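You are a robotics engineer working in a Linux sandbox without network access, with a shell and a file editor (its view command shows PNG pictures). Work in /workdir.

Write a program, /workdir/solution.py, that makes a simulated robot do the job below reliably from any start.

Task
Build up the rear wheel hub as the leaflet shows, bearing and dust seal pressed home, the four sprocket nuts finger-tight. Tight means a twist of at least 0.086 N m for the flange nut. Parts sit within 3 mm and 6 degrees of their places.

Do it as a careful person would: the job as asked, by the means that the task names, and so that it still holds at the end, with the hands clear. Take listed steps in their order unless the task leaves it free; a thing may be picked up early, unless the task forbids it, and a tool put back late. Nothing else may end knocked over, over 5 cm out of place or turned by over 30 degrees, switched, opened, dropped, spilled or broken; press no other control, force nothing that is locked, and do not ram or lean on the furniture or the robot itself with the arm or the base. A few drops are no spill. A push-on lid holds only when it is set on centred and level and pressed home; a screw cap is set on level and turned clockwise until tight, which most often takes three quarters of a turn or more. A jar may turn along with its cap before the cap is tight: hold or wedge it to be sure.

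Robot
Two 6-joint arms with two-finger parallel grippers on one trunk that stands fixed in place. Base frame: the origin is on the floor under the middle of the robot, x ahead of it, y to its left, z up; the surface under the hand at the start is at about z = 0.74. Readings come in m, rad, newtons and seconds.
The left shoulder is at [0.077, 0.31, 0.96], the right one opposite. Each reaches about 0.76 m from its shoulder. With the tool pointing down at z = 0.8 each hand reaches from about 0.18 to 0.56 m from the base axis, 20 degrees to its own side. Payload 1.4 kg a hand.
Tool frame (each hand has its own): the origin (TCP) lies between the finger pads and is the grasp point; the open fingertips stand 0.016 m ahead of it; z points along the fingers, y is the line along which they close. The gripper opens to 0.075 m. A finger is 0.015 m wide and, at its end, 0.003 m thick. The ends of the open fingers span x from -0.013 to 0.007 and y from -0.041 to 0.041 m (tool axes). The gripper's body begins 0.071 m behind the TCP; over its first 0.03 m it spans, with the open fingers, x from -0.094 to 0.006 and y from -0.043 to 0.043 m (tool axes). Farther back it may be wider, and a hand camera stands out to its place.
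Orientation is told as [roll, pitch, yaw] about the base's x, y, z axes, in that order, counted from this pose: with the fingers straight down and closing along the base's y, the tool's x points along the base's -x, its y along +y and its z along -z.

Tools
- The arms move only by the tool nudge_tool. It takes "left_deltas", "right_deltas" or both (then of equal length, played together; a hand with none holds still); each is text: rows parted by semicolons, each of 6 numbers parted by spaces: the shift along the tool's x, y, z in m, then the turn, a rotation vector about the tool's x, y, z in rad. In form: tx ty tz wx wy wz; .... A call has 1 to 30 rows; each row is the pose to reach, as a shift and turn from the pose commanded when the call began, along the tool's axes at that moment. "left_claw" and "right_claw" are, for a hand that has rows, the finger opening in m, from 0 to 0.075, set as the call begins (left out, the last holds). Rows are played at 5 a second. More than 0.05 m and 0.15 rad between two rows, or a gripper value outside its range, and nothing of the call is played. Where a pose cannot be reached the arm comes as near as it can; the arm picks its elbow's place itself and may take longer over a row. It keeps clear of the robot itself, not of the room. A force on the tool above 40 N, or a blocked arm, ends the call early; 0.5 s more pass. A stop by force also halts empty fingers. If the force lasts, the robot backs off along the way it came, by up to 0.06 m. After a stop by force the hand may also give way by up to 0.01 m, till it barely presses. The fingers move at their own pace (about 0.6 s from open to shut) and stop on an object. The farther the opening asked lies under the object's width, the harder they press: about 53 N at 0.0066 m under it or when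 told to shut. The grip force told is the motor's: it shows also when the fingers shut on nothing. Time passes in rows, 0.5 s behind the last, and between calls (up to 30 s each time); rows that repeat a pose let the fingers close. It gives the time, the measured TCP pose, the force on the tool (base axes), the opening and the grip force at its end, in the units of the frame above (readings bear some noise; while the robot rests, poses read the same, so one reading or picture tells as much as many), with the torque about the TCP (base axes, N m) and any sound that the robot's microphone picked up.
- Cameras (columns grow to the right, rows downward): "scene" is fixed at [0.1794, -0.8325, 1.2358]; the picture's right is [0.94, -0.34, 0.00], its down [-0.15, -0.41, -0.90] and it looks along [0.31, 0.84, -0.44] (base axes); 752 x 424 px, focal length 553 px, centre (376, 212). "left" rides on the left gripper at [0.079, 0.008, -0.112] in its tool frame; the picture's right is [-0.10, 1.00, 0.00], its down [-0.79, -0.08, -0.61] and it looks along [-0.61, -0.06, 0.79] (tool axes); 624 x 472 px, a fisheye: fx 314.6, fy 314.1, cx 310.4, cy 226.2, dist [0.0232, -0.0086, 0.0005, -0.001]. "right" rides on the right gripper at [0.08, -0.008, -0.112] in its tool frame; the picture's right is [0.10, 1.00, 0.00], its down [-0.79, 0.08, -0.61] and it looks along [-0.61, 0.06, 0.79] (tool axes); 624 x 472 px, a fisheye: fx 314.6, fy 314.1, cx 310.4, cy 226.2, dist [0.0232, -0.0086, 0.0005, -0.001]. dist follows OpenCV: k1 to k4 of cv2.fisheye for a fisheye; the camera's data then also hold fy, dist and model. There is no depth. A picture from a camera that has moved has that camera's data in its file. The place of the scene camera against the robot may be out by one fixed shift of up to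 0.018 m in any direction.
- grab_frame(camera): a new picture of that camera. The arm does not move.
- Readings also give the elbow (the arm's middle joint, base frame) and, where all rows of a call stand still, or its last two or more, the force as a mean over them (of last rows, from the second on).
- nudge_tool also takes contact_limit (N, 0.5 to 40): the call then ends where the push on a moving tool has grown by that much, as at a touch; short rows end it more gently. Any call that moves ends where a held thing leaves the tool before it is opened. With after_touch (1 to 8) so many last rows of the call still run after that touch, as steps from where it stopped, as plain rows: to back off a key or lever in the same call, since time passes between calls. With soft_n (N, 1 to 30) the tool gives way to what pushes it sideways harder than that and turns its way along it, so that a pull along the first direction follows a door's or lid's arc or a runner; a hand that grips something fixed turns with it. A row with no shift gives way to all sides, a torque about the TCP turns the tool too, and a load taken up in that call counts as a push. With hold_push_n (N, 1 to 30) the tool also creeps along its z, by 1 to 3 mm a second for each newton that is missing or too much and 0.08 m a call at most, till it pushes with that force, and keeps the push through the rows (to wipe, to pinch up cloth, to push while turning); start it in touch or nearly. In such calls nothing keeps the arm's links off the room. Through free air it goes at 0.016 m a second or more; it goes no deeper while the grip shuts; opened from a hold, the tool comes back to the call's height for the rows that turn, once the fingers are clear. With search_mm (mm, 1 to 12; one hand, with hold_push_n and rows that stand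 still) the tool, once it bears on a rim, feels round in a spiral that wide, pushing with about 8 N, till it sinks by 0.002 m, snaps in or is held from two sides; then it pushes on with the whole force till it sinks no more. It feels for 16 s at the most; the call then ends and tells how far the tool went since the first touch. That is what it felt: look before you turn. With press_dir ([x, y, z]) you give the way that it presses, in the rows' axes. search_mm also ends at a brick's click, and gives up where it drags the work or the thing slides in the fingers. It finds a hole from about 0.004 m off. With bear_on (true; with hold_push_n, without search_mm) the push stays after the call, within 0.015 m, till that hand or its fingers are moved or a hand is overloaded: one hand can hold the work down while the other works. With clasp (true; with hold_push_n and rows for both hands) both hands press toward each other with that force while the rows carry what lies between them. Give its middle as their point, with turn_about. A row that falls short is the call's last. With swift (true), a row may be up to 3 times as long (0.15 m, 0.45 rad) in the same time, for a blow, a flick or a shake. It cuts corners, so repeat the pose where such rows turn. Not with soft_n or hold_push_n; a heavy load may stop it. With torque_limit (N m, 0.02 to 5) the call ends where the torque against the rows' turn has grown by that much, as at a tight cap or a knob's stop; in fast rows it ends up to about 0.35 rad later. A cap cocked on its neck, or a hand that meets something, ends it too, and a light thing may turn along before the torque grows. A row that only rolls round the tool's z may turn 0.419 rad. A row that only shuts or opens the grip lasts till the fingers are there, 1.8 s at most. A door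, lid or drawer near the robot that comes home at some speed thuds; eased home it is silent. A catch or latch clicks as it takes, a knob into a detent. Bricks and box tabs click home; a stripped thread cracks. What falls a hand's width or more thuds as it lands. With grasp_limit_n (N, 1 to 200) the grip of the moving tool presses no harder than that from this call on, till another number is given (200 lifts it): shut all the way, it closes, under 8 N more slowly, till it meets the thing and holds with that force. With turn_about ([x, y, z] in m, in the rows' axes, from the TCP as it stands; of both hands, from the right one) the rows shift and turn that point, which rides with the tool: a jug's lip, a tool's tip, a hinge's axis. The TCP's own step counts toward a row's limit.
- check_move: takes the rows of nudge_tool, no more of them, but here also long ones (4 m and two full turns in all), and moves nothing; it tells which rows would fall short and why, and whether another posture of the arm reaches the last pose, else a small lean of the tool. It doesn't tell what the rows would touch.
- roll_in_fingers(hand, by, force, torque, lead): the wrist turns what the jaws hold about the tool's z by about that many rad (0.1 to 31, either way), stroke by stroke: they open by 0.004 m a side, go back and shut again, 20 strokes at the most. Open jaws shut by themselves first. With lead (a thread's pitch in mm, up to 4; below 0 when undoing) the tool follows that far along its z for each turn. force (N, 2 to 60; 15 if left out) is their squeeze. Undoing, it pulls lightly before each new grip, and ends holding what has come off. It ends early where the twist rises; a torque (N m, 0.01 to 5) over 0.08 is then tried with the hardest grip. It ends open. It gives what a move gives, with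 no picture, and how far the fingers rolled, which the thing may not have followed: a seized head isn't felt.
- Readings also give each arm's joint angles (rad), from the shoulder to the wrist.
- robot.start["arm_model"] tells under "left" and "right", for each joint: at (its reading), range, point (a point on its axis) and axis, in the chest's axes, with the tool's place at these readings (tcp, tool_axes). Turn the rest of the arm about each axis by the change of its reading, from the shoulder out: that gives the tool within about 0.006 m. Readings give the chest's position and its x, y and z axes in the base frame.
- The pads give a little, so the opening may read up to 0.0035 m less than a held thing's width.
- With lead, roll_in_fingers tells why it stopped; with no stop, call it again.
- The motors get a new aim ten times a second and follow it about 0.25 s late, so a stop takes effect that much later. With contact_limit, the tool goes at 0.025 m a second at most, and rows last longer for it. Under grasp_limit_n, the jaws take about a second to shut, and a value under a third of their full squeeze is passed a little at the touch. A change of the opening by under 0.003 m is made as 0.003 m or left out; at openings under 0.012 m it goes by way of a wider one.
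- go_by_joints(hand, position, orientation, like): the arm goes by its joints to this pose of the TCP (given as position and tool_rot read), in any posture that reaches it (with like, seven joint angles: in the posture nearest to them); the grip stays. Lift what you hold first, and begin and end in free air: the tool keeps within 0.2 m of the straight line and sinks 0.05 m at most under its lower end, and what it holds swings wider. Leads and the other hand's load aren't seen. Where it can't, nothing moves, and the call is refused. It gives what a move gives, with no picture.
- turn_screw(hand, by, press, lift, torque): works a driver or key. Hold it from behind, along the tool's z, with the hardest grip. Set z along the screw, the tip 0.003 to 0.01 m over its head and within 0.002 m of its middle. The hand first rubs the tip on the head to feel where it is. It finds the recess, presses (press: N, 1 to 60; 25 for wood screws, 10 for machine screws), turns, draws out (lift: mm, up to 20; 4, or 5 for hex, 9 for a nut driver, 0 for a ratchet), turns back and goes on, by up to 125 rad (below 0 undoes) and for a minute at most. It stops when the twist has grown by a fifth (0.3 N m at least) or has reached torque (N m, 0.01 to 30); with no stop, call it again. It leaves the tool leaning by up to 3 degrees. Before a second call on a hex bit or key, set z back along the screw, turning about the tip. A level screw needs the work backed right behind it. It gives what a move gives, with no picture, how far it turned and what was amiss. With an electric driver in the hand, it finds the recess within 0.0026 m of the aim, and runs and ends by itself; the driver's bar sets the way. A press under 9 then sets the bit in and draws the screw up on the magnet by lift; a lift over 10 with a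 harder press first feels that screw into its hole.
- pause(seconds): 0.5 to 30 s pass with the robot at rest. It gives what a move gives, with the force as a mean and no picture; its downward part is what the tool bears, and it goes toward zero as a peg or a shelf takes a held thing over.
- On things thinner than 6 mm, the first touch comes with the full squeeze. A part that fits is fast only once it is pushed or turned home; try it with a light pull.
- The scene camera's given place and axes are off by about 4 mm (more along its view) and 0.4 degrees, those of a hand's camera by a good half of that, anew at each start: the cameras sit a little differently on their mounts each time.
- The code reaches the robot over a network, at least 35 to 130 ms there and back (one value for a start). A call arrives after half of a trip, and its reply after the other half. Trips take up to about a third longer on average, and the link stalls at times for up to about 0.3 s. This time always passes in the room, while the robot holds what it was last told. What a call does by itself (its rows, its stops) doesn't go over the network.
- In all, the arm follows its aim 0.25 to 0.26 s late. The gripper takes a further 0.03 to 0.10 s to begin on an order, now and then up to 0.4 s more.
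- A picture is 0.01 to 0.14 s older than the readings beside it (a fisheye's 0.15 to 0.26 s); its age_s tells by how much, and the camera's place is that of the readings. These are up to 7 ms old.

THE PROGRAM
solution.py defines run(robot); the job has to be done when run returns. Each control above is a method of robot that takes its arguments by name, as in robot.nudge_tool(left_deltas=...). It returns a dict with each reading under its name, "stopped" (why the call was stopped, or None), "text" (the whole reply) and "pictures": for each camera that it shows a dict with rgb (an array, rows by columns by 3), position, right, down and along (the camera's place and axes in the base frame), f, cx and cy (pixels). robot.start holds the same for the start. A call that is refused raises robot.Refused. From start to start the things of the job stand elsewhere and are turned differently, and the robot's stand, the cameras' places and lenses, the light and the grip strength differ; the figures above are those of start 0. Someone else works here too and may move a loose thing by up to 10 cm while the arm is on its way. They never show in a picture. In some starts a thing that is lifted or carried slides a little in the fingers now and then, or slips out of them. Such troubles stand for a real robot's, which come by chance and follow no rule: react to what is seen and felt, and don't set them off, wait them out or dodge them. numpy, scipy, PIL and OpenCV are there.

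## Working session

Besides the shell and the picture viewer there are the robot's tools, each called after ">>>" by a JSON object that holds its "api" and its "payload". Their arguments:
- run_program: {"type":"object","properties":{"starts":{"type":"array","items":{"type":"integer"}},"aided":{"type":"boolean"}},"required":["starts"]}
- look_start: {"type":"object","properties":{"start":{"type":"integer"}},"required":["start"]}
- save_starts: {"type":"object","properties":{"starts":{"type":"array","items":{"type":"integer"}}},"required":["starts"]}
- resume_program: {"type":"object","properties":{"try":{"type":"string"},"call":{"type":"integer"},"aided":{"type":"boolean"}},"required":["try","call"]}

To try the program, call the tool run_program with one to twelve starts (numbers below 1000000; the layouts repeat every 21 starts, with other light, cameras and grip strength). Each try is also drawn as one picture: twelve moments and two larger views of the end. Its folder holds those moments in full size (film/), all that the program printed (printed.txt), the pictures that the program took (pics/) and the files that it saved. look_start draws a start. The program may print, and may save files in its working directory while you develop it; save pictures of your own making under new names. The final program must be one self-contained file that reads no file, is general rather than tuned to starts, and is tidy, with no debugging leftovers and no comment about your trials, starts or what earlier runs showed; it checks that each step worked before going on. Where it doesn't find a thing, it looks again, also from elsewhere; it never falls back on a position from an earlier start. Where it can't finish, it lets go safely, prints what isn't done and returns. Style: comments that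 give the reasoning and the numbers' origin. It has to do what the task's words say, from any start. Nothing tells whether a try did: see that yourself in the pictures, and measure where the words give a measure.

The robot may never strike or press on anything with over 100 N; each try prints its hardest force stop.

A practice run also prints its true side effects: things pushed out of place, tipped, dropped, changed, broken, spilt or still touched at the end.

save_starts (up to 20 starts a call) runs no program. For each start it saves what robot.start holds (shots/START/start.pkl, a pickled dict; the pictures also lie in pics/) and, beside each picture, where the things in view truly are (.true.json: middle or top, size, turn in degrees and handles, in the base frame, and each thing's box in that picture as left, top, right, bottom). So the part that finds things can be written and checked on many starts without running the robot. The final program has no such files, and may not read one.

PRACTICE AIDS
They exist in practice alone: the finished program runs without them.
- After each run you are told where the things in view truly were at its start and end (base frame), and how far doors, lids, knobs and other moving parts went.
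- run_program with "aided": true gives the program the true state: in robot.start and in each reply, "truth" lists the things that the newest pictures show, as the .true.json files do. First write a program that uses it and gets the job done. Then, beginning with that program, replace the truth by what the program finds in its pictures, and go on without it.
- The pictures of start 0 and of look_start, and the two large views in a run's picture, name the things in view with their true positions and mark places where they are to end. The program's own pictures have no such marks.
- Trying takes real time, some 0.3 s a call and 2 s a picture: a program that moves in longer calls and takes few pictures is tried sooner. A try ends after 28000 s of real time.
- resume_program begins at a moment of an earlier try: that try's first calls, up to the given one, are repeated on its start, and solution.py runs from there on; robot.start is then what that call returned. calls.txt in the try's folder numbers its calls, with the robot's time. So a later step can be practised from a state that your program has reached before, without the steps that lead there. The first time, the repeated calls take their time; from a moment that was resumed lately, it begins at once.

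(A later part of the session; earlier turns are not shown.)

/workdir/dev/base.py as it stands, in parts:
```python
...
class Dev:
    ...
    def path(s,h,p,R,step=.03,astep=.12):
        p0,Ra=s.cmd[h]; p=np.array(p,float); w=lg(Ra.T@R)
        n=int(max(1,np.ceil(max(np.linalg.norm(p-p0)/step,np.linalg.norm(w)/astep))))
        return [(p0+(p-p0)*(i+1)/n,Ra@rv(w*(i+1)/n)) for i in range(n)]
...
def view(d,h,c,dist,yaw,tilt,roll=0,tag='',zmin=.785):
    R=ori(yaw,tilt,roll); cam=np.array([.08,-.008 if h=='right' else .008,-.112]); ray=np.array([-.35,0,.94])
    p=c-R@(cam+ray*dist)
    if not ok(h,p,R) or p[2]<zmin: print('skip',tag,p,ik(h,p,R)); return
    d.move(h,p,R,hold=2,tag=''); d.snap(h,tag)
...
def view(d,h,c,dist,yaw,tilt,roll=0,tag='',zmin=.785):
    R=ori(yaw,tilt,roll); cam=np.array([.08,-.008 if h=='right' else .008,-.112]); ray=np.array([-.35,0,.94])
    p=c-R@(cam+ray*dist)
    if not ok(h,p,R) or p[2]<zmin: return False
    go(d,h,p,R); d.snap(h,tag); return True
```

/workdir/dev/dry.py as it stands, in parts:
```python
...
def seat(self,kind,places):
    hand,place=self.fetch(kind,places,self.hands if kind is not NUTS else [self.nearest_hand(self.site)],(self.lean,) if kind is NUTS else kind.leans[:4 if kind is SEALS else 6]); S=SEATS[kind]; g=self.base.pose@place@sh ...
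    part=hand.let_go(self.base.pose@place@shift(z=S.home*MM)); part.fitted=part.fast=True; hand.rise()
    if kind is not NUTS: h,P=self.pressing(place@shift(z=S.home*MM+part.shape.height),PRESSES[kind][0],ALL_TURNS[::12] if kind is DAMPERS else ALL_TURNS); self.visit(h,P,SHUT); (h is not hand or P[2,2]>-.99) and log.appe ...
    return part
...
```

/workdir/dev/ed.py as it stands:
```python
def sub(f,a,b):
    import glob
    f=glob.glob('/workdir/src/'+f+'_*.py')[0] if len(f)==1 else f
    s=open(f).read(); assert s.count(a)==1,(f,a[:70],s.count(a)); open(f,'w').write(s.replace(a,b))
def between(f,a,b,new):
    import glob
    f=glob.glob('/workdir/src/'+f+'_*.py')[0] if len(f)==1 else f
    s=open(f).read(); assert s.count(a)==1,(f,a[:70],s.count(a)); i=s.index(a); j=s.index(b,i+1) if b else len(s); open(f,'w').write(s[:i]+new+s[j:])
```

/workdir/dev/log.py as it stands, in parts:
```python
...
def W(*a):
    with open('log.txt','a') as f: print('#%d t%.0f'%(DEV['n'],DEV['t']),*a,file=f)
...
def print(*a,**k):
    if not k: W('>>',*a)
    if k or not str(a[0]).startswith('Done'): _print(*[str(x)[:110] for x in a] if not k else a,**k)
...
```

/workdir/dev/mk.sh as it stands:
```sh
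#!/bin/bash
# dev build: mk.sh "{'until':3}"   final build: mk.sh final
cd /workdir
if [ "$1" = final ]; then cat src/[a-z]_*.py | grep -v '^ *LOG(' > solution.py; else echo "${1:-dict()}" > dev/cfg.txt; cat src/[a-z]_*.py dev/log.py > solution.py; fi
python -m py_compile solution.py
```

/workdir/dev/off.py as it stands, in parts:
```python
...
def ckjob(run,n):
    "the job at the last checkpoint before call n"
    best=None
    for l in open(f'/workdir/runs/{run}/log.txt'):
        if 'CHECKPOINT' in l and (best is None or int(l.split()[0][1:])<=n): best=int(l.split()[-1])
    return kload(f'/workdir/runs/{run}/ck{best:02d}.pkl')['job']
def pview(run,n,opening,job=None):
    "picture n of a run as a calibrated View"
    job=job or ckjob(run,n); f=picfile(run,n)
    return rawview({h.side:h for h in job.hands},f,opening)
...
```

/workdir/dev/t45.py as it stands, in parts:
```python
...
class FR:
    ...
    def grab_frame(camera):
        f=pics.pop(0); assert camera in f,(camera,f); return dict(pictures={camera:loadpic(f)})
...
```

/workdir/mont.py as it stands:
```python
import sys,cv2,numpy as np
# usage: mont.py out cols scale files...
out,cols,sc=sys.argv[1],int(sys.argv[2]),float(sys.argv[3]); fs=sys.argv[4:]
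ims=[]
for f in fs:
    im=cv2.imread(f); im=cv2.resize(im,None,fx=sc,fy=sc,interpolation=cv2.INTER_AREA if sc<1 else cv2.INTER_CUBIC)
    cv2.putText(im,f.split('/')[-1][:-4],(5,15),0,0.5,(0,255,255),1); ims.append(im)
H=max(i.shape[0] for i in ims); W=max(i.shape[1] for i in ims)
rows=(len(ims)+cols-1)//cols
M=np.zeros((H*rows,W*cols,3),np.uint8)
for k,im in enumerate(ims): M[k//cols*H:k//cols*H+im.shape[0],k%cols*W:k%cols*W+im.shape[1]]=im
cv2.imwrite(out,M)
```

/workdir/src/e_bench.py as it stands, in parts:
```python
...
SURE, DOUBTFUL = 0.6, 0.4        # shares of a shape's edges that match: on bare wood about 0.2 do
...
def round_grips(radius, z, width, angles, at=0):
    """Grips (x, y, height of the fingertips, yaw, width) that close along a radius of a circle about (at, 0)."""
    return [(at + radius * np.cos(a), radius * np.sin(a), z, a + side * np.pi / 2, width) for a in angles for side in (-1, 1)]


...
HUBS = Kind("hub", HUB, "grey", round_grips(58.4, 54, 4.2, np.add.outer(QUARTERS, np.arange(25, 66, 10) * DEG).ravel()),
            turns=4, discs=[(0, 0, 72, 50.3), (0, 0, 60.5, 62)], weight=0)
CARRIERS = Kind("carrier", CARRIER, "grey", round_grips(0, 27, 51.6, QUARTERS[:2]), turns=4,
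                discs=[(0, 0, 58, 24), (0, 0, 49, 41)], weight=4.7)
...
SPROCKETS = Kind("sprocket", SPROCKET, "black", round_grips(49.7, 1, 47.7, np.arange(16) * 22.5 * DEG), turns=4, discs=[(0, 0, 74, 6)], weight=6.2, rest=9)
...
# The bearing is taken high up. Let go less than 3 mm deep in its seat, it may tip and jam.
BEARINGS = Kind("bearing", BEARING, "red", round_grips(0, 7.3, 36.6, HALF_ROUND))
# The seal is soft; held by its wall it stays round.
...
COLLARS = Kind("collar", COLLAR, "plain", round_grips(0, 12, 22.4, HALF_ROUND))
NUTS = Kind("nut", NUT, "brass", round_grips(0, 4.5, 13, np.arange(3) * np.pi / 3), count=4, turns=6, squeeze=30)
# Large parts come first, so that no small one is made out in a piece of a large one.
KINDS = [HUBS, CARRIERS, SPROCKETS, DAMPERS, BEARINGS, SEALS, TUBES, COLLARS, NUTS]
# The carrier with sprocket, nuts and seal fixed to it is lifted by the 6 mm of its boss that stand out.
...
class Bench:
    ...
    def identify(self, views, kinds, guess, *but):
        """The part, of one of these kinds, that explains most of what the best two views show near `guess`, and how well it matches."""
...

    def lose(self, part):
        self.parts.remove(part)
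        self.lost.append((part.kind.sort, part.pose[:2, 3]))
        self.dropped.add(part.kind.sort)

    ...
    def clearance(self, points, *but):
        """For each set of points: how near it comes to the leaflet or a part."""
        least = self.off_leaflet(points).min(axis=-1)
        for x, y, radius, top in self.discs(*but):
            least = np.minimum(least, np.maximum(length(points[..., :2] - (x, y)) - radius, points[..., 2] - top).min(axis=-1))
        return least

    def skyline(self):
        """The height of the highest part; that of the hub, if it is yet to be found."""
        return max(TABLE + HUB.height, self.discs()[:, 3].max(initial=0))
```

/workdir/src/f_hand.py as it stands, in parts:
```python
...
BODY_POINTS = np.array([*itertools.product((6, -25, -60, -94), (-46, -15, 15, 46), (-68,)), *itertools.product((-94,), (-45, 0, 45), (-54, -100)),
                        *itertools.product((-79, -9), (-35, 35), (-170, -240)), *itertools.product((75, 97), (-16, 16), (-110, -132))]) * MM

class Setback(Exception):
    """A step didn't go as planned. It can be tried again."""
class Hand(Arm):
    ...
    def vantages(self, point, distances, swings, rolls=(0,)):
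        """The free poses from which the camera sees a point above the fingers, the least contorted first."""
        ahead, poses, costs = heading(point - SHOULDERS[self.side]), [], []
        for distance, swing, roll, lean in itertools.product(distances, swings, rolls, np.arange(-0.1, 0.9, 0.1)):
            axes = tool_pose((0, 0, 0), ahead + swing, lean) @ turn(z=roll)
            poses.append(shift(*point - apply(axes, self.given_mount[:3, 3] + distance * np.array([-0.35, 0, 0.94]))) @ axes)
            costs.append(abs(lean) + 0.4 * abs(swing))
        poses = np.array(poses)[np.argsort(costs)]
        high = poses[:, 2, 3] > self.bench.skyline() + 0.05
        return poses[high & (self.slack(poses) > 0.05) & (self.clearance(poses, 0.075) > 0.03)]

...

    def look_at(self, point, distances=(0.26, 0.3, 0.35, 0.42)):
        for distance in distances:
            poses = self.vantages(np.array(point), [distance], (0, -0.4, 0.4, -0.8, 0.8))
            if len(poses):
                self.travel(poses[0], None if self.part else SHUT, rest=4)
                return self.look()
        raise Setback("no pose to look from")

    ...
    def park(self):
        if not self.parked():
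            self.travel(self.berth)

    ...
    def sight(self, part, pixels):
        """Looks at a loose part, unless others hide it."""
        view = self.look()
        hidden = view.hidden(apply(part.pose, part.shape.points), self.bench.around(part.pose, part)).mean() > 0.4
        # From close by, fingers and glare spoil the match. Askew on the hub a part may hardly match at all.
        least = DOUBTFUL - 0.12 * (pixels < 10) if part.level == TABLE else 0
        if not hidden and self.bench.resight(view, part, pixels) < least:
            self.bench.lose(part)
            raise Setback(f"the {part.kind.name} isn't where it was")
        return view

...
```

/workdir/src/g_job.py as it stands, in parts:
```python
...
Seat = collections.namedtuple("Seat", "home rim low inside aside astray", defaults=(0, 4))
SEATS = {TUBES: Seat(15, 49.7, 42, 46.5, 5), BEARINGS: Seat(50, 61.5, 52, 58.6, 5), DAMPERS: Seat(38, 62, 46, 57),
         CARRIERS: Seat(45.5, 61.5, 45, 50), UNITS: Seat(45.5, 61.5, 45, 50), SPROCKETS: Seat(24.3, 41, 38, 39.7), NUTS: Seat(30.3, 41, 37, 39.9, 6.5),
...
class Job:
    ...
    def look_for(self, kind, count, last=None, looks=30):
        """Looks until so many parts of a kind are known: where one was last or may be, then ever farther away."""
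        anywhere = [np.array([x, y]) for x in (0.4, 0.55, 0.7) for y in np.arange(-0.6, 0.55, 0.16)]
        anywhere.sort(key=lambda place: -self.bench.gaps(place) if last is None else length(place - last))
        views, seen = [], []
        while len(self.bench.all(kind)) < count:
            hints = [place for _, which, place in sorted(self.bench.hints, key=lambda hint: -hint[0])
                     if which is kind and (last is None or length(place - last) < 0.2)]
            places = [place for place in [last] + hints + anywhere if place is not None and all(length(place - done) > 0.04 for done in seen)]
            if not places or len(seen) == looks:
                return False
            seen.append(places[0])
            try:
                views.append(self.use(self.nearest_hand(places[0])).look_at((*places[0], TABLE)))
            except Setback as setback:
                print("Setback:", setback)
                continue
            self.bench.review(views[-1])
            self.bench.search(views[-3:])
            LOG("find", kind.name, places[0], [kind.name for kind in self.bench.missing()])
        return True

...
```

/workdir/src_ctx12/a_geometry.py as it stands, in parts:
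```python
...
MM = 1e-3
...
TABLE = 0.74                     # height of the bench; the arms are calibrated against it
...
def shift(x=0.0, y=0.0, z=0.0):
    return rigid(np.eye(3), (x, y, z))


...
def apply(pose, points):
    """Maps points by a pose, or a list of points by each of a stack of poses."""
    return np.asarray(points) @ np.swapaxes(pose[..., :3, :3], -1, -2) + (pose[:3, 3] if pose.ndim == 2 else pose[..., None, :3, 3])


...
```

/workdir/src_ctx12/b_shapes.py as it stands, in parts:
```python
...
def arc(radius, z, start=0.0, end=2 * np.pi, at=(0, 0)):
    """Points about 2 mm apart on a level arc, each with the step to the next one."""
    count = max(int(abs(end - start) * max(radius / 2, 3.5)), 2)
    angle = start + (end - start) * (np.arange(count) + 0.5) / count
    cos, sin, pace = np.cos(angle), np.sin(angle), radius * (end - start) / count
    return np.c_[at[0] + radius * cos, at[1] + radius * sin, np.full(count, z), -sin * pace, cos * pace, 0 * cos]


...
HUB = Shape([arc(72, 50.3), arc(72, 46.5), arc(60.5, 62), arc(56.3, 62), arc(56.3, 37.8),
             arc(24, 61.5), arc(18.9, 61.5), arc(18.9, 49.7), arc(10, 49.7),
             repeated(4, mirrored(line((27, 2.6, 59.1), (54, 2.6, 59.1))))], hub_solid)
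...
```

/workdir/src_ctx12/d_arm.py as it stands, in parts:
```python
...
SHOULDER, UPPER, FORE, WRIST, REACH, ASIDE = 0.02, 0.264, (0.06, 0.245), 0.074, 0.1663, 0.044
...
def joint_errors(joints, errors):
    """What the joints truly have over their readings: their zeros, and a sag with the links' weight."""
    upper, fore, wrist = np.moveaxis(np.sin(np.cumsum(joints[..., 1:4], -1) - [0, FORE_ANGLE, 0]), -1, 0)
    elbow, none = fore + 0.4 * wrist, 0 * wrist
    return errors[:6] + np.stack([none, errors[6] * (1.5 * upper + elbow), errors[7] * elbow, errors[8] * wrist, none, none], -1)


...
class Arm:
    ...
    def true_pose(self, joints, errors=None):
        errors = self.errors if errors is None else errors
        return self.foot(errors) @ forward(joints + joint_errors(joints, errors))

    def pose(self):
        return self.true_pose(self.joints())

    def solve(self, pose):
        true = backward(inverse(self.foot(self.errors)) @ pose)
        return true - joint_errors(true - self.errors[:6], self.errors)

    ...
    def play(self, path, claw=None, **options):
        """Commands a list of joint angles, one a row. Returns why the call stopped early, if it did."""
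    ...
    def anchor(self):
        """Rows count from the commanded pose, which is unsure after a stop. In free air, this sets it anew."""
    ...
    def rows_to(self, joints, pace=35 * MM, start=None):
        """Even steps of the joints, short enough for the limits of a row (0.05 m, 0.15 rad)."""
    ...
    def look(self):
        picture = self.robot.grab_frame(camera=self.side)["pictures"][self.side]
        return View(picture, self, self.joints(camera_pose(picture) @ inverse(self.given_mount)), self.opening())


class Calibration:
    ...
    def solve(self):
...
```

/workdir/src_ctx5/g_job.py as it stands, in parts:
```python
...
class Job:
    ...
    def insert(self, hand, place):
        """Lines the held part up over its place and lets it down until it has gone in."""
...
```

```bash
cd /workdir; python - <<'E'
import sys; sys.path.insert(0,'dev')
from ed import *
sub('e','''turns=6, squeeze=30)
''','''turns=6, squeeze=30)
NUTS.sure = 0.53                 # its edges are faint on the wood, but nothing else has its colour
''')
sub('e','''    def lose(self, part):''','''    def rectify(self, view, part):
        """From afar a small part is easily seen to lie in the wrong way. Returns whether this close view has put that right."""
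        sort = part.kind.sort
        if sort in self.dropped and sort.radius < 0.02 and part.level == TABLE:
            other, match = self.identify([view], sort.postures, part.pose, part)
            if match > DOUBTFUL + 0.05 and other.kind is not part.kind:
                part.kind, part.shape, part.pose = other.kind, other.shape, other.pose
                return True
        return False

    def lose(self, part):''')
sub('f','''        view = self.look()
        hidden = view.hidden(apply(part.pose''','''        view = self.look()
        if pixels > 15 and self.bench.rectify(view, part):
            raise Setback(f"the {part.kind.name} lies otherwise than it seemed to")
        hidden = view.hidden(apply(part.pose''')
sub('f','''        high = poses[:, 2, 3] > self.bench.skyline() + 0.05
''','''        high = poses[:, 2, 3] > TABLE + HUB.height + 0.03
''')
sub('g','''        views, seen = [], []
''','''        views, seen, distances = [], [], (0.22,) * (kind.radius < 0.02) + (0.26, 0.3, 0.35, 0.42)
''')
sub('g','''.look_at((*places[0], TABLE)))''','''.look_at((*places[0], TABLE), distances))''')
sub('f','''    def look_at(self, point, distances=(0.26, 0.3, 0.35, 0.42)):''','''    def look_at(self, point, distances):''')
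E
grep -n "look_at\|vantages" src/*.py | cut -c1-160; awk '/fetch bearing/{f=1} f{print} /Done: bearing/{exit}' runs/056_start144/log.txt | cut -c1-140 | head -70
```

```text
src/f_hand.py:69:    def vantages(self, point, distances, swings, rolls=(0,)):
src/f_hand.py:166:    def look_at(self, point, distances):
src/f_hand.py:168:            poses = self.vantages(np.array(point), [distance], (0, -0.4, 0.4, -0.8, 0.8))
src/g_job.py:58:            views += [self.use(hand).look_at((x, y * np.sign(SHOULDERS[hand.side][1]), TABLE), (0.33, 0.38, 0.44)) for x, y in SURVEY]
src/g_job.py:102:            poses = hand.vantages(hub.pose[:3, 3] + 0.05 * UP, np.arange(0.2, farthest + 0.01, 0.05), (-1.1, -0.55, 0, 0.55, 1.1), (-0.8, 0, 0.
src/g_job.py:144:                views.append(self.use(self.nearest_hand(places[0])).look_at((*places[0], TABLE), distances))
src/g_job.py:675:            self.see_base(self.use(self.nearest_hand(place[:2])).look_at(place, (0.35, 0.42, 0.3)), 25)
#150 t305 fetch bearing left lean 0.00 cost 0.08 [380.9 160.0] -> [373.6 -79.3]
#157 t320 sight damper m 0.76 moved [2.4 -1.9 -0.4 0.0 0.0 -0.4] z -0.4
#157 t320 sight collar m 0.48 moved [-0.4 -1.2 -0.5 0.0 0.0 -3.5] z -0.5
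#161 t324 sight bearing m 0.56 moved [0.0 -0.1 1.0 0.0 0.0 -0.3] z 1.0
#161 t324 miss [-0.6 1.6 -0.5 0.2 0.1 -0.1]
#163 t326 sight bearing m 0.58 moved [0.3 -0.1 1.2 0.0 0.0 -0.2] z 1.2
#163 t326 miss [1.0 0.0 1.3 0.1 -0.1 -0.2]
#165 t329 grip w35.0 m 0.61 off [-0.0 0.1 2.1 -0.4 -0.2 -0.2]
#169 t336 gauge [-2.4 -1.7 74.5 -0.5 0.2 -0.2] m 0.60 0.76 w35.0 TRUE-est [1.4 1.2 1.5] h12
#171 t339 gauge [1.5 -1.5 62.8 0.6 0.6 -0.1] m 0.62 0.76 w35.0 TRUE-est [0.7 0.8 1.2] h13
#174 t341 gauge [2.5 -2.0 60.6 0.6 0.6 -0.2] m 0.61 0.77 w35.0 TRUE-est [0.7 0.6 1.4] h13
#174 t341 touch -0.889
#176 t344 gauge [-0.2 -2.2 68.2 -0.2 -0.1 0.1] m 0.68 0.77 w35.0 TRUE-est [0.4 0.1 0.8] h12
#178 t346 gauge [0.3 0.1 67.1 -0.1 0.0 -0.1] m 0.69 0.77 w35.0 TRUE-est [0.2 -0.0 -0.1] h13
#181 t350 gauge [-0.3 -0.1 59.0 -0.3 0.2 -0.1] m 0.63 0.76 w35.0 TRUE-est [0.8 0.2 1.0] h12
#183 t352 gauge [-2.1 -0.0 64.8 0.0 0.4 -0.1] m 0.67 0.77 w35.0 TRUE-est [0.2 0.3 0.2] h13
#185 t355 gauge [-0.4 0.7 65.5 0.1 -0.1 -0.2] m 0.65 0.76 w35.0 TRUE-est [0.4 0.2 0.5] h12
#187 t357 gauge [0.6 0.5 68.1 -0.1 -0.2 0.2] m 0.67 0.77 w35.0 TRUE-est [0.4 0.6 -0.1] h13
#190 t360 gauge [-0.5 -0.5 59.1 -0.2 -0.0 0.0] m 0.65 0.76 w35.0 TRUE-est [0.7 0.3 -0.1] h13
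#192 t363 gauge [-1.0 -1.8 71.0 -0.3 -0.1 -0.3] m 0.68 0.77 w35.0 TRUE-est [0.8 0.4 0.0] h13
#194 t365 gauge [-1.2 -0.9 67.4 -0.0 0.2 -0.1] m 0.65 0.77 w35.0 TRUE-est [0.8 0.4 0.6] h12
#196 t368 gauge [-1.0 -1.0 66.6 0.1 -0.1 0.2] m 0.69 0.77 w35.0 TRUE-est [0.5 0.5 0.4] h12
#198 t370 gauge [-0.6 -0.8 67.8 0.0 0.1 -0.0] m 0.67 0.76 w35.0 TRUE-est [0.2 0.5 0.2] h13
#200 t372 gauge [-0.7 1.0 64.8 0.2 0.3 0.2] m 0.65 0.75 w35.0 TRUE-est [0.4 0.7 0.2] h13
#203 t375 gauge [1.2 -0.5 61.5 -0.1 0.1 0.2] m 0.67 0.76 w35.0 TRUE-est [0.3 0.6 0.5] h12
#205 t378 gauge [-0.5 0.3 67.5 -0.1 -0.1 -0.0] m 0.63 0.78 w35.0 TRUE-est [-0.2 0.5 -2.5] h13
#208 t382 gauge [1.8 -1.2 59.3 -0.6 -0.6 -0.0] m 0.65 0.77 w35.0 TRUE-est [0.2 0.9 -0.3] h13
#210 t384 gauge [-1.5 -1.0 67.2 -0.1 0.1 -0.2] m 0.65 0.78 w35.0 TRUE-est [0.4 0.4 -0.2] h13
#212 t386 gauge [0.0 -1.1 69.0 -0.1 -0.1 -0.1] m 0.66 0.78 w35.0 TRUE-est [0.0 0.9 -0.0] h13
#214 t389 gauge [-0.3 -0.4 65.1 0.0 0.0 0.0] m 0.63 0.78 w35.0 TRUE-est [0.1 0.1 -0.1] h13
#217 t392 gauge [-0.2 -0.4 61.6 -0.2 -0.2 0.0] m 0.65 0.76 w35.0 TRUE-est [-0.2 0.3 0.4] h12
#219 t395 gauge [-2.4 0.9 65.6 -0.2 0.4 -0.0] m 0.65 0.77 w35.0 TRUE-est [0.5 0.3 0.4] h12
#221 t397 gauge [-0.5 0.8 65.7 0.2 0.4 -0.2] m 0.69 0.76 w35.0 TRUE-est [0.8 0.7 0.3] h13
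#223 t400 gauge [-1.6 0.5 64.9 0.0 0.1 -0.0] m 0.66 0.76 w35.0 TRUE-est [0.9 0.8 0.1] h13
#225 t402 gauge [-0.4 0.1 66.0 -0.0 0.1 0.1] m 0.68 0.78 w35.0 TRUE-est [0.9 0.4 -0.0] h13
#228 t405 gauge [0.7 0.6 59.5 0.1 -0.1 0.1] m 0.62 0.76 w35.0 TRUE-est [0.6 0.3 -0.5] h13
#228 t405 >> Setback: the bearing doesn't go in
#242 t426 sight damper m 0.78 moved [-0.7 -2.8 -0.7 0.0 0.0 -0.9] z -0.7
#242 t426 sight damper m 0.77 moved [2.2 -3.4 0.2 0.0 0.0 -0.8] z 0.2
#242 t426 patch bearing [445.0 277.5] s 0.43 m 0.69
#242 t426 find bearing [0.44 0.28] ['nut']
#242 t426 fetch bearing left lean 0.00 cost 0.08 [441.6 277.9] -> [373.0 -79.9]
#247 t439 sight bearing m 0.71 moved [-2.7 1.7 0.3 0.0 0.0 -0.0] z 0.3
#247 t439 sight damper m 0.75 moved [-1.8 1.9 -1.9 0.0 0.0 0.4] z -1.9
#247 t439 sight damper m 0.76 moved [-3.0 1.3 -1.0 0.0 0.0 0.7] z -1.0
#247 t439 sight collar m 0.45 moved [-1.9 1.7 -0.5 0.0 0.0 -0.1] z -0.5
#249 t442 sight bearing m 0.63 moved [2.9 0.1 1.6 0.0 0.0 -1.1] z 1.6
#251 t444 miss [-0.7 0.8 -1.5 -0.1 -0.4 0.6]
#253 t446 sight bearing m 0.59 moved [1.2 0.4 1.8 0.0 0.0 0.1] z 1.8
#253 t446 miss [0.7 1.1 0.8 0.0 0.1 0.3]
#255 t448 grip w35.0 m 0.57 off [0.2 -0.1 1.1 0.2 -0.3 0.1]
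#259 t457 gauge [3.2 -1.4 73.1 0.2 -0.1 -0.2] m 0.58 0.78 w35.0 TRUE-est [1.0 1.5 1.9] h12
#261 t459 gauge [-0.1 4.1 66.8 -0.5 -0.3 0.3] m 0.60 0.77 w35.0 TRUE-est [1.6 0.9 2.2] h12
#264 t462 gauge [-0.8 5.0 60.0 -0.2 -0.4 0.3] m 0.57 0.76 w35.0 TRUE-est [1.5 1.0 2.0] h12
#264 t462 touch -1.517
#266 t465 gauge [-0.1 -0.3 65.1 0.0 -0.2 -0.1] m 0.68 0.78 w35.0 TRUE-est [-0.3 1.7 -2.1] h12
#269 t468 gauge [0.1 -0.0 58.8 0.7 -0.3 -0.0] m 0.67 0.76 w35.0 TRUE-est [0.7 0.1 0.2] h13
#271 t470 gauge [2.1 -0.2 68.7 0.2 -0.0 -0.0] m 0.66 0.77 w35.0 TRUE-est [0.5 0.1 0.3] h12
#273 t473 gauge [1.5 -0.5 68.3 0.2 -0.1 0.0] m 0.65 0.77 w35.0 TRUE-est [0.1 0.4 -0.3] h13
#275 t475 gauge [0.7 -0.3 67.8 0.1 -0.2 0.0] m 0.66 0.76 w35.0 TRUE-est [0.5 -0.2 0.2] h12
#278 t479 gauge [0.6 0.3 58.8 0.5 -0.3 0.1] m 0.66 0.74 w35.0 TRUE-est [-0.1 0.4 0.2] h13
#280 t481 gauge [-0.1 -1.8 63.7 -0.2 0.2 -0.1] m 0.63 0.77 w35.0 TRUE-est [0.1 0.2 0.3] h12
#282 t483 gauge [0.6 1.1 69.8 0.2 -0.3 -0.3] m 0.66 0.76 w35.0 TRUE-est [0.5 0.9 0.2] h12
#284 t486 gauge [-0.6 -0.8 67.5 -0.2 0.2 0.2] m 0.64 0.77 w35.0 TRUE-est [0.1 0.6 0.5] h12
#286 t488 gauge [0.5 -1.2 66.3 0.1 0.1 -0.1] m 0.68 0.76 w35.0 TRUE-est [0.2 0.1 -0.3] h13
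#288 t490 gauge [-0.1 0.1 68.7 -0.0 -0.2 0.0] m 0.68 0.78 w35.0 TRUE-est [0.8 0.7 0.3] h12
#291 t494 gauge [-0.8 0.3 58.9 0.4 0.1 0.1] m 0.64 0.76 w35.0 TRUE-est [0.1 0.4 0.1] h13
#293 t496 gauge [1.6 -1.9 62.3 -0.4 0.0 -0.5] m 0.66 0.75 w35.0 TRUE-est [0.7 0.1 -0.3] h13
#295 t499 gauge [0.3 -1.0 66.9 -0.1 -0.2 0.0] m 0.63 0.78 w35.0 TRUE-est [0.2 0.8 0.1] h13
#297 t501 gauge [-0.6 -0.6 67.0 -0.0 -0.0 0.2] m 0.67 0.78 w35.0 TRUE-est [0.2 0.5 -0.0] h13
```

```bash
cd /workdir; for r in runs/056_* runs/055_* runs/053_* runs/045_*; do awk -v r=$(basename $r) '/fetch bearing/{f=1;mn=99} f&&/sight bearing/{z=$NF} f&&/ grip /{g=$0; sub(/.*off \[/,"",g); split(g,a," "); go=a[3]} f&&/ touch /{t=$NF} f&&/ gauge /{s=$0; sub(/.*gauge \[/,"",s); split(s,b," "); if(b[3]<mn)mn=b[3]} f&&(/Setback/||/ height /){print r,"z",z,"off",go,"touch",t,"foot",mn; f=0}' $r/log.txt; done
```

```text
056_start126 z  off 0.3 touch -0.4241 foot 56.3
056_start127 z  off 1.9 touch 0.1223 foot 57.1
056_start128 z 0.4 off -0.8 touch -0.7465 foot 56.1
056_start129 z  off -0.6 touch -0.09275 foot 57.5
056_start130 z  off 1.8 touch -0.453 foot 58.4
056_start132 z  off 1.3 touch 0.1751 foot 56.5
056_start134 z  off -0.8 touch -1.028 foot 56.3
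056_start139 z  off -0.8 touch -0.04808 foot 54.7
056_start140 z  off -1.1 touch -0.8039 foot 55.5
056_start142 z  off  touch  foot 99
056_start142 z  off 0.2 touch -0.2991 foot 56.5
056_start144 z 1.2 off 2.1 touch -0.889 foot 59.0
056_start144 z 1.8 off 1.1 touch -1.517 foot 58.8
056_start144 z 1.6 off 0.4 touch -1.829 foot 58.5
056_start145 z  off 0.7 touch -0.5951 foot 57.5
055_start71 z  off 1.4 touch -0.02289 foot 57.6
053_start108 z -0.1 off -0.9 touch 0.01436 foot 59.2
053_start63 z  off 0.6 touch -0.9871 foot 59.8
053_start68 z  off 1.5 touch -0.315 foot 59.2
053_start70 z  off -0.6 touch -0.6325 foot 57.8
053_start71 z 1.5 off 0.7 touch -1.036 foot 59.3
053_start71 z 56.7 off >> touch -1.036 foot 99
053_start72 z  off -0.4 touch -0.5809 foot 58.2
053_start73 z  off 0.2 touch -0.1719 foot 58.2
053_start74 z  off -0.3 touch -0.3086 foot 57.6
053_start75 z 0.1 off 1.0 touch 0.06649 foot 60.2
053_start76 z  off -0.6 touch -0.3741 foot 59.3
053_start78 z  off 0.1 touch -0.5895 foot 58.1
053_start80 z 1.8 off -1.1 touch -1.751 foot 58.1
045_start42 z  off -0.0 touch -0.3772 foot 58.2
045_start43 z -0.1 off -0.2 touch 0.4523 foot 56.5
045_start44 z 0.0 off 0.3 touch -0.2751 foot 58.2
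045_start46 z  off -0.3 touch -0.3864 foot 57.6
045_start48 z 0.8 off 0.1 touch -0.7662 foot 58.9
045_start52 z  off 0.7 touch -0.6675 foot 58.9
045_start56 z 0.5 off -0.0 touch -0.5242 foot 58.2
045_start57 z  off 0.6 touch -0.8016 foot 58.5
045_start58 z  off  touch  foot 99
045_start58 z  off 0.2 touch -0.5541 foot 58.0
045_start60 z  off -0.3 touch -0.6082 foot 57.9
045_start61 z 0.1 off -1.3 touch -0.4744 foot 57.1
045_start87 z  off -0.6 touch -0.07998 foot 57.2
```

```bash
cd /workdir; python - <<'E'
import sys; sys.path.insert(0,'dev')
from ed import *
sub('e','round_grips(0, 7.3, 36.6','round_grips(0, 8.5, 36.6')
sub('g','Seat(50, 61.5, 52, 58.6, 5)','Seat(50, 61.5, 52, 58.8, 5)')
E
cat src/d_arm.py | sed -n 1,135p
```

```text
# ---------------------------------------------------------------- the arms

SHOULDERS = {"left": np.array([0.06, 0.3, 0.96]), "right": np.array([0.06, -0.3, 0.96])}
# From the arm's model: shoulder offset, upper arm, forearm (across, along), wrist, and the TCP
# along and beside the roll axis.
SHOULDER, UPPER, FORE, WRIST, REACH, ASIDE = 0.02, 0.264, (0.06, 0.245), 0.074, 0.1663, 0.044
FORE_LENGTH, FORE_ANGLE = np.hypot(*FORE), np.arctan2(*FORE)
# The elbow stays bent by 0.36 rad: nearer the stretch, the joints' friction reads as a force that stops the arm.
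LIMITS = np.array([[-1.7, -0.6, FORE_ANGLE + 0.36, -1.5, -1.2, -2.0], [1.7, 1.9, 2.6, 1.5, 1.2, 2.0]])
STIFFNESS = np.array([80.0, 80.0, 80.0, 10.0, 10.0, 10.0])
# What may be amiss with an arm, as standard deviations: the zero of each joint, the sag of
# three joints, the place and the tilt of its foot, and the camera's seat (shift, turn).
ERROR_SIZES = np.r_[np.array([1.5, 1.5, 1.5, 4, 2, 4, 0.4, 0.4, 0.6]) * DEG, [12 * MM] * 3, [0.7 * DEG] * 2,
                    np.array([1.5, 1.5, 3.5]) * MM, [0.25 * DEG] * 3]


def forward(joints):
    """The TCP's pose, from the shoulder, for one set of joint angles or a stack of them."""
    swing, upper, elbow, pitch, side, roll = np.moveaxis(joints, -1, 0)
    fore, wrist = upper + elbow - FORE_ANGLE, upper + elbow + pitch
    out = SHOULDER + UPPER * np.sin(upper) + FORE_LENGTH * np.sin(fore) + WRIST * np.sin(wrist)
    up = UPPER * np.cos(upper) + FORE_LENGTH * np.cos(fore) + WRIST * np.cos(wrist)
    axes = (Rotation.from_euler("ZYX", np.stack([swing, wrist, side], -1)) * Rotation.from_rotvec(roll[..., None] * UP)).as_matrix()
    pose = np.zeros(axes.shape[:-2] + (4, 4))
    pose[..., :3, :3], pose[..., 3, 3] = axes, 1
    pose[..., :3, 3] = np.stack([out * np.cos(swing), out * np.sin(swing), up], -1) + axes @ [ASIDE, 0, REACH]
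    return pose


def backward(pose):
    """The joint angles, elbow up, for a pose from the shoulder; a stretched arm if it is too far."""
    x, z = pose[..., :3, 0], pose[..., :3, 2]
    wrist = pose[..., :3, 3] - ASIDE * x - REACH * z
    swing = heading(wrist)
    ahead = np.stack([np.cos(swing), np.sin(swing), 0 * swing], -1)
    slope = np.arctan2(dot(z, ahead), z[..., 2]) % (2 * np.pi)
    out, up = dot(wrist, ahead) - SHOULDER - WRIST * np.sin(slope), wrist[..., 2] - WRIST * np.cos(slope)
    bend = np.arccos(np.clip((out ** 2 + up ** 2 - UPPER ** 2 - FORE_LENGTH ** 2) / (2 * UPPER * FORE_LENGTH), -1, 1))
    upper = np.arctan2(out, up) - np.arctan2(FORE_LENGTH * np.sin(bend), UPPER + FORE_LENGTH * np.cos(bend))
    level = np.cos(slope)[..., None] * ahead - np.sin(slope)[..., None] * UP
    side, roll = np.arcsin(dot(z, np.cross(ahead, UP))), np.arctan2(dot(np.cross(level, x), z), dot(level, x))
    return np.stack([swing, upper, bend + FORE_ANGLE, slope - upper - bend - FORE_ANGLE, side, roll], -1)


def joint_errors(joints, errors):
    """What the joints truly have over their readings: their zeros, and a sag with the links' weight."""
    upper, fore, wrist = np.moveaxis(np.sin(np.cumsum(joints[..., 1:4], -1) - [0, FORE_ANGLE, 0]), -1, 0)
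    elbow, none = fore + 0.4 * wrist, 0 * wrist
    return errors[:6] + np.stack([none, errors[6] * (1.5 * upper + elbow), errors[7] * elbow, errors[8] * wrist, none, none], -1)


def jacobian(joints):
    return offset(forward(joints), forward(joints + 1e-5 * np.eye(6))).T / 1e-5


class Arm:
    """One arm with its camera. Poses are true ones; joint angles are as the motors read them."""

    def __init__(self, robot, side, readings, hear):
        self.robot, self.side, self.readings, self.hear = robot, side, readings, hear
        self.errors = np.zeros(len(ERROR_SIZES))
        self.given_mount = inverse(self.read_pose()) @ camera_pose(robot.start["pictures"][side])
        self.aim, self.adrift = self.joints(), True

    # -- what the arm reads, and where it truly is

    def read_pose(self):
        axes = Rotation.from_euler("xyz", self.readings[self.side + "_tool_rot"]).as_matrix() @ DOWNWARD
        return rigid(axes, self.readings[self.side + "_position"])

    def joints(self, read=None):
        return backward(shift(*-SHOULDERS[self.side]) @ (self.read_pose() if read is None else read))

    def opening(self):
        return self.readings[self.side + "_grip_width"]

    def foot(self, errors):
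        return shift(*SHOULDERS[self.side] + errors[9:12]) @ turn(*errors[12:14])

    def mount(self, errors=None):
        errors = self.errors if errors is None else errors
        return self.given_mount @ shift(*errors[14:17]) @ turn(*errors[17:20])

    def true_pose(self, joints, errors=None):
        errors = self.errors if errors is None else errors
        return self.foot(errors) @ forward(joints + joint_errors(joints, errors))

    def pose(self):
        return self.true_pose(self.joints())

    def solve(self, pose):
        true = backward(inverse(self.foot(self.errors)) @ pose)
        return true - joint_errors(true - self.errors[:6], self.errors)

    def slack(self, pose):
        """How many radians the tightest joint has to spare at this pose; below 0 it is out of reach."""
        joints = self.solve(pose)
        # The elbow has to stay bent both as it is read and as it truly is.
        least = LIMITS[0] + [0, 0, max(-self.errors[2], 0), 0, 0, 0]
        return np.minimum(joints - least, LIMITS[1] - joints).min(axis=-1)

    def note(self, reply):
        """Takes in a reply's readings, and passes on its sounds."""
        self.readings.update(reply)
        for sound in re.findall(r"\b(snap|pop)\b", reply["text"]):
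            self.hear(sound)

    # -- moving

    def play(self, path, claw=None, **options):
        """Commands a list of joint angles, one a row. Returns why the call stopped early, if it did."""
        for first in range(0, len(path), 30):
            rows = np.array(path[first:first + 30])
            steps = offset(np.eye(4), inverse(forward(self.aim)) @ forward(rows))
            options[self.side + "_deltas"] = "; ".join(" ".join(f"{value:.5f}" for value in step) for step in steps)
            if claw is not None:
                options[self.side + "_claw"] = float(np.clip(claw, 0, 0.075))
            reply = self.robot.nudge_tool(**options)
            self.note(reply)
            self.adrift |= bool(reply["stopped"]) or "out of reach" in reply["text"]
            self.aim = self.joints() if "the measured one" in reply["text"] else rows[-1]
            if reply["stopped"]:
                return reply["stopped"]
        return None

    def anchor(self):
        """Rows count from the commanded pose, which is unsure after a stop. In free air, this sets it anew."""
        pose, joints = shift(*SHOULDERS[self.side]) @ forward(self.aim), self.readings[self.side + "_joint angles"]
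        angles = Rotation.from_matrix(pose[:3, :3] @ DOWNWARD).as_euler("xyz")
        # If the pose is refused, the arm stays adrift and this is tried again at the next one.
        with contextlib.suppress(self.robot.Refused):
            self.note(self.robot.go_by_joints(hand=self.side, position=pose[:3, 3].tolist(), orientation=angles.tolist(), like=list(joints)))
            self.adrift = False
```

```bash
cd /workdir; awk -F'[# ]' '$2>=340 && $2<=385' runs/056_start126/log.txt | cut -c1-220; grep -n "forearm" runs/*/log.txt | cut -c1-160 | head
```

```text
#345 t592 press 3.0 False [0.2 -0.4 0.1 -0.1 -0.0 -0.3]
#346 t594 press 6.0 False [-0.7 -0.5 -0.9 -0.1 0.1 -0.4]
#348 t595 tips 0.7159
#350 t598 >> Done: damper 3
#350 t598 CHECKPOINT 7
#351 t599 flip damper left lean 0.42 cost 1.55 [433.2 136.2] -> [425.4 228.8]
#355 t610 sight damper m 0.83 moved [0.8 3.7 0.3 0.0 0.0 0.3] z 0.3
#359 t614 miss [-0.5 0.7 0.7 0.2 -0.2 0.1]
#361 t617 grip w30.4 m 0.78 off [-0.5 0.8 3.0 0.9 -0.5 -0.7]
#366 t628   said: the left forearm leant on something, up to 15 N | stopped in row 5 (left hand): the arm was blocked; the commanded pose is now the measured one
#366 t628 >> Setback: stopped in row 5 (left hand): the arm was blocked; the commanded pose is now the measured one
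#381 t649 identify damper [420.0 180.0] -> 1 [ 108.  136. -107.  -92.  -53.  -85.] [0.67, 0.83, 0.23, 0.24, 0.29, 0.26] TRUE ('[-4.0 -2.0 0.0]', 180, 'h22')
#381 t649 patch damper [420.0 180.0] s 0.61 m 0.83
#381 t649 find damper [0.418 0.18 ] []
#381 t649 flip damper left lean 0.77 cost 1.68 [417.5 178.9] -> [420.5 228.9]
#384 t656 sight damper m 0.81 moved [2.5 0.2 2.9 0.0 0.0 0.5] z 2.9
runs/056_start126/log.txt:148:#366 t628   said: the left forearm leant on something, up to 15 N | stopped in row 5 (left hand): the arm was blocked; the command
```

```bash
cd /workdir; grep -E "^36[3-7] " runs/056_start126/calls.txt | cut -c1-330; tail -n 400 runs/056_start126/arrive.txt | awk '$1>=359 && $1<=372' | cut -c1-120; cat > dev/g1.py <<'E'
from off import *
job=ckjob('056_start126',365); h=job.hands[0]
v=pview('056_start126',365,.03,job); print(v.joints); print(v.tool)
print([ (p.kind.name,p.pose[:3,3].round(3)) for p in job.bench.parts if p.kind in (HUBS,CARRIERS,SPROCKETS)])
for dz in (0,-.03,-.06):
    P=shift(z=dz)@v.tool; q=h.solve(P); q=q+joint_errors(q,h.errors)
    j5=apply(P,(-ASIDE,0,-REACH)); w=q[1:4].sum(); d=np.array([np.sin(w)*np.cos(q[0]),np.sin(w)*np.sin(q[0]),np.cos(w)]); j4=j5-WRIST*d
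    print(dz,P[:3,3],j5,j4,h.clearance(P[None],.03))
E
cd dev; python g1.py
```

```text
363 624.7 s nudge_tool
364 626.6 s nudge_tool
365 626.7 s grab_frame
366 628.2 s nudge_tool
367 629.6 s nudge_tool
364 1 0.3 3 0.41761 0.20395 0.87664 0.00093 -0.00094 -0.00031 0.00119 -0.00137 -0.00343 -0.00072 0.00057 -0.0027 -0.0040
371 1 0.3 1 0.40345 0.19748 0.84227 0.00168 0.00053 0.00017 -0.00312 -0.00511 0.00239 -6e-05 -0.0001 -0.00292 -0.00324 0
[-0.716  0.707  1.863  0.836 -1.019  1.206]
[[ 0.243  0.848  0.471  0.417]
 [ 0.413 -0.53   0.741  0.205]
 [ 0.878  0.014 -0.479  0.877]
 [ 0.     0.     0.     1.   ]]
[('carrier', array([ 0.384, -0.254,  0.74 ])), ('sprocket', array([ 0.578, -0.281,  0.75 ])), ('hub', array([ 0.37 , -0.024,  0.741]))]
0 [0.417 0.205 0.877] [0.328 0.064 0.918] [0.342 0.051 0.989] [0.04]
-0.03 [0.417 0.205 0.847] [0.328 0.064 0.888] [0.342 0.051 0.959] [0.022]
-0.06 [0.417 0.205 0.817] [0.328 0.064 0.858] [0.342 0.051 0.929] [0.005]
```

```bash
cd /workdir; cat dev/dryall.sh; sed -n 40,70p dev/dry.py | cut -c1-260; sed -n '/^def arc/,/^$/p' src/b_shapes.py
```

```text
cd /workdir/dev; seq 0 19 | OMP_NUM_THREADS=1 xargs -P 2 -n 1 python dry.py > /tmp/dry.txt 2>&1; sort -n /tmp/dry.txt | grep -E '!!|HIT|\(no|Error' | cut -c1-700; sort -n /tmp/dry.txt | awk '{n=gsub(/>>/,""); printf "%s:%d ", $1, n}'
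    L=[p for p in s.bench.all(kind) if not p.fitted]
    if not L: raise KeyError(kind.name)
    return L
Job.find=find
Job.look_for_lost=lambda s:None; Bench.lose=lambda s,p:log.append('raked')
ims=[]
for i in (list(map(int,sys.argv[1:])) or range(20)):
    r=R[i]; J=Job(FR); B=J.bench; log.clear(); t0=time.time()
    B.parts=[Part(KN[n],P) for n,P in r['parts']]; J.base=B.all(HUBS)[0]; [B.parts.remove(p) for p in B.all(HUBS)[1:]]; J.rack=[B.all(SPROCKETS)[0].pose[:2,3].copy()]*2 if B.all(SPROCKETS) else None
    if r['margin'] is not None: B.margin,B.leaflet=r['margin'],r['leaflet']
    else:
        c=r['lf'][0]['centre'] if r['lf'] else (.8,0); B.leaflet=c[1]-.21,c[1]+.21,[0,c[0]-.098]; edge=min(.33,min(p.pose[0,3]-p.kind.radius*.5 for p in B.parts))
        B.margin=np.minimum(np.minimum(GRID[...,0]-edge,.55-abs(GRID[...,1])),B.off_leaflet(np.dstack([GRID,np.full(GRID.shape[:2],TABLE)])))
    for name,step in J.steps()[1:]:
        try: step()
        except Setback as e: log.append('!!%s: %s'%(name,e)); break
        except KeyError as e: log.append('(no %s)'%e)
    print(i,'%.0fs'%(time.time()-t0),'rows',sum(getattr(h,'rows',0) for h in J.hands),' '.join(log).replace('0.','.'),flush=True)
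def arc(radius, z, start=0.0, end=2 * np.pi, at=(0, 0)):
    """Points about 2 mm apart on a level arc, each with the step to the next one."""
    count = max(int(abs(end - start) * max(radius / 2, 3.5)), 2)
    angle = start + (end - start) * (np.arange(count) + 0.5) / count
    cos, sin, pace = np.cos(angle), np.sin(angle), radius * (end - start) / count
    return np.c_[at[0] + radius * cos, at[1] + radius * sin, np.full(count, z), -sin * pace, cos * pace, 0 * cos]
```

```bash
cd /workdir; sed -i "s/h,P=self.pressing(place@shift(z=S.home\*MM+part.shape.height),PRESSES\[kind\]\[0\],ALL_TURNS\[::12\] if kind is DAMPERS else ALL_TURNS)/h,P=self.pressing(place@shift(z=S.home*MM+part.shape.height),kind)/" dev/dry.py
python - <<'E'
import sys; sys.path.insert(0,'dev')
from ed import *
sub('f','''                        *itertools.product((-79, -9), (-35, 35), (-170, -240)), *itertools.product((75, 97), (-16, 16), (-110, -132))]) * MM''',
'''                        *arc(65, -150, at=(-44, 0))[::26, :3], *itertools.product((-79, -9), (-35, 35), (-240,)),
                        *itertools.product((75, 97), (-16, 16), (-110, -132))]) * MM''')
E
cd dev; python g1.py | tail -3;  time bash dryall.sh; cp /tmp/dry.txt /tmp/dry_new.txt
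```

```text
0 [0.417 0.205 0.877] [0.328 0.064 0.918] [0.342 0.051 0.989] [0.04]
-0.03 [0.417 0.205 0.847] [0.328 0.064 0.888] [0.342 0.051 0.959] [0.022]
-0.06 [0.417 0.205 0.817] [0.328 0.064 0.858] [0.342 0.051 0.929] [0.005]
3 13s rows 3616 site[ .46 -.18] c8.2 from[.65 .05] >>car.r(.0,.4) ==hub.l(.7,.8) >>tub.l(.0,.7) tub.r(.0,.0) bea.r(.4,.5) >>dam.r(.7,2.2) dam.r(.0,.1) >>dam.l(.4,2.3) dam.r(.0,.4) >>dam.l(.4,2.4) dam.r(.0,.4) >>dam.l(.8,3.5) dam.r(.0,.6) car.r(.0,.1) ==spr.r(.6,2.4) spr.r(.0,.3) nut.r(.0,.1) nut.r(.0,.4) nut.r(.0,.5) HIT-2 HIT-2 HIT-3 raked HIT-3 raked >>nut.l(.7,1.4) nut.r(.0,.1) >>sea.l(.0,1.1) sea.r(.0,.4) >>col.l(.9,1.5) col.r(.0,.0)
13 10s rows 3438 site[ .46 -.2 ] c9.4 from[.67 .03] >>nut.r(.1,.3) >>car.r(.0,.5) ==hub.l(.8,.9) tub.r(.0,.2) >>bea.l(.0,1.0) bea.r(.0,.0) >>dam.l(.0,2.1) dam.r(.4,.4) >>dam.l(.8,2.7) dam.r(.4,.4) >>dam.l(.0,2.1) dam.r(.4,.5) HIT-0 HIT-0 HIT-3 raked >>dam.l(.8,3.5) dam.r(.4,.5) car.r(.0,.1) ==spr.r(.7,2.1) spr.r(.0,.3) nut.r(.0,.1) nut.r(.0,.1) nut.r(.0,.1) nut.r(.0,.5) sea.r(.0,.4) >>col.l(.4,.8) col.r(.0,.0)
if:0 if:0 /workdir/dev/dry.py:31::0 /workdir/dev/dry.py:31::0 0:4 1:2 2:6 3:9 4:5 5:6 6:7 7:3 8:3 9:3 10:3 11:4 12:4 13:8 14:4 15:1 16:4 17:4 18:4 19:4 
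real	2m14.453s
user	3m51.742s
sys	0m12.601s
```

```bash
cd /workdir; cat > dev/y9.py <<'E'
h=job.hands[0]; job.bench.parts=[]
job.hands[1].park()
q=np.array([-0.716,0.707,1.863,0.836,-1.019,1.206])
P=h.true_pose(q); h.anchor()
h.play(h.rows_to(h.solve(shift(z=.08)@P),.03),.03)
h.play(h.rows_to(q,.02)+[q]*3)
R.grab_frame(camera='scene')
for dz in np.arange(1,8)*.01:
    q2=h.solve(shift(z=-dz)@P); s=h.play(h.rows_to(q2,.02)+[q2]*2)
    W(dz,s,h.pose()[:3,3],h.readings['left_force'],h.readings['left_elbow'],h.readings['left_joint angles'])
    if s: break
R.grab_frame(camera='scene'); R.grab_frame(camera='right')
h.play(h.rows_to(h.solve(shift(z=.08)@P),.03),.03)
E
dev/mk.sh "dict(exp='y9.py')"
```

```text
(no output)
```

>>> {"api": "run_program", "payload": {"starts": [126], "aided": true}}

```text
start 126: the program ran to its end; ended at 20 s after 16 calls; force stops 0; side effects: none; picture: runs/057_start126/film.png
truly, at the start (base frame, m): rear wheel hub middle [0.508, -0.075, 0.771], turned -90.0 degrees; black distance tube middle [0.596, 0.179, 0.757], turned 103.0 degrees; rubber damper middle [0.36, -0.022, 0.751], turned 45.0 degrees; rubber damper middle [0.44, 0.303, 0.751], turned -37.0 degrees; rubber damper middle [0.588, 0.266, 0.751], turned -96.0 degrees; rubber damper middle [0.492, 0.192, 0.751], turned 77.0 degrees; sprocket carrier middle [0.383, -0.255, 0.761], turned -160.0 degrees; chain sprocket middle [0.574, -0.279, 0.752], turned -68.0 degrees; silver axle collar middle [0.619, -0.077, 0.751], turned 1.0 degrees; wheel bearing middle [0.407, 0.089, 0.746], turned 108.0 degrees; green dust seal middle [0.534, 0.118, 0.744], turned -27.0 degrees; flange nut middle [0.623, -0.032, 0.746], turned 98.0 degrees; flange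 nut middle [0.401, -0.134, 0.746], turned 1.0 degrees; flange nut middle [0.663, -0.138, 0.746], turned 136.0 degrees; flange nut middle [0.443, -0.374, 0.746], turned -75.0 degrees
truly, at the end (base frame, m): rear wheel hub middle [0.508, -0.075, 0.771], turned -90.0 degrees; black distance tube middle [0.596, 0.179, 0.757], turned 103.0 degrees; rubber damper middle [0.36, -0.022, 0.751], turned 45.0 degrees; rubber damper middle [0.44, 0.303, 0.751], turned -37.0 degrees; rubber damper middle [0.588, 0.266, 0.751], turned -96.0 degrees; rubber damper middle [0.492, 0.192, 0.751], turned 77.0 degrees; sprocket carrier middle [0.383, -0.255, 0.761], turned -160.0 degrees; chain sprocket middle [0.574, -0.279, 0.752], turned -68.0 degrees; silver axle collar middle [0.619, -0.077, 0.751], turned 1.0 degrees; wheel bearing middle [0.407, 0.089, 0.746], turned 108.0 degrees; green dust seal middle [0.534, 0.118, 0.744], turned -27.0 degrees; flange nut middle [0.623, -0.032, 0.746], turned 98.0 degrees; flange nut middle [0.401, -0.134, 0.746], turned 1.0 degrees; flange nut middle [0.663, -0.138, 0.746], turned 136.0 degrees; flange nut middle [0.443, -0.374, 0.746], turned -75.0 degrees
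```

```bash
cd /workdir; cat runs/057_start126/log.txt | cut -c1-220; ls runs/057_start126/pics; python mont.py v/m.png 2 1 runs/057_start126/pics/00[1-9]*_scene.png runs/057_start126/pics/01*_scene.png 2>&1 | tail -1
```

```text
#7 t12 0.01 None [0.413 0.21  0.861] [-0.3, -0.4, 1.5] [0.2071, 0.1731, 1.1581] [0.714, 0.721, 0.0, 1.878, 0.799, 2.583, -1.213]
#8 t13 0.02 None [0.412 0.21  0.851] [-0.4, -0.1, 0.8] [0.2111, 0.169, 1.1541] [0.716, 0.747, 0.0, 1.878, 0.775, 2.583, -1.211]
#9 t14 0.03 None [0.412 0.21  0.839] [-0.1, 1.1, 1.9] [0.215, 0.1649, 1.147] [0.716, 0.782, 0.0, 1.878, 0.747, 2.583, -1.208]
#10 t15 0.04 None [0.412 0.209 0.829] [-1.1, 0.3, 0.9] [0.2201, 0.1609, 1.141] [0.717, 0.815, 0.0, 1.873, 0.721, 2.583, -1.208]
#11 t16 0.05 None [0.412 0.21  0.819] [-0.3, 0.6, 1.4] [0.224, 0.1579, 1.136] [0.716, 0.841, 0.0, 1.871, 0.696, 2.583, -1.206]
#12 t17 0.06 None [0.411 0.21  0.81 ] [-1.6, 0.6, 1.6] [0.2268, 0.154, 1.13] [0.717, 0.869, 0.0, 1.871, 0.667, 2.583, -1.206]
#13 t18 0.07 None [0.411 0.21  0.8  ] [-1.1, 1.2, 0.8] [0.231, 0.1509, 1.1239] [0.717, 0.899, 0.0, 1.868, 0.642, 2.583, -1.206]
000_left.json
000_left.png
000_right.json
000_right.png
000_scene.json
000_scene.png
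007_scene.json
007_scene.png
016_scene.json
016_scene.png
017_right.json
017_right.png
```

```bash
cd /workdir; python mont.py v/m.png 2 1 runs/057_start126/pics/016_scene.png runs/057_start126/pics/017_right.png; ls runs/056_start126/film | head -20
```

```text
00_0s.png
01_52s.png
02_103s.png
03_214s.png
04_340s.png
05_524s.png
06_726s.png
07_1000s.png
08_1242s.png
09_1533s.png
10_1796s.png
11_2191s.png
```

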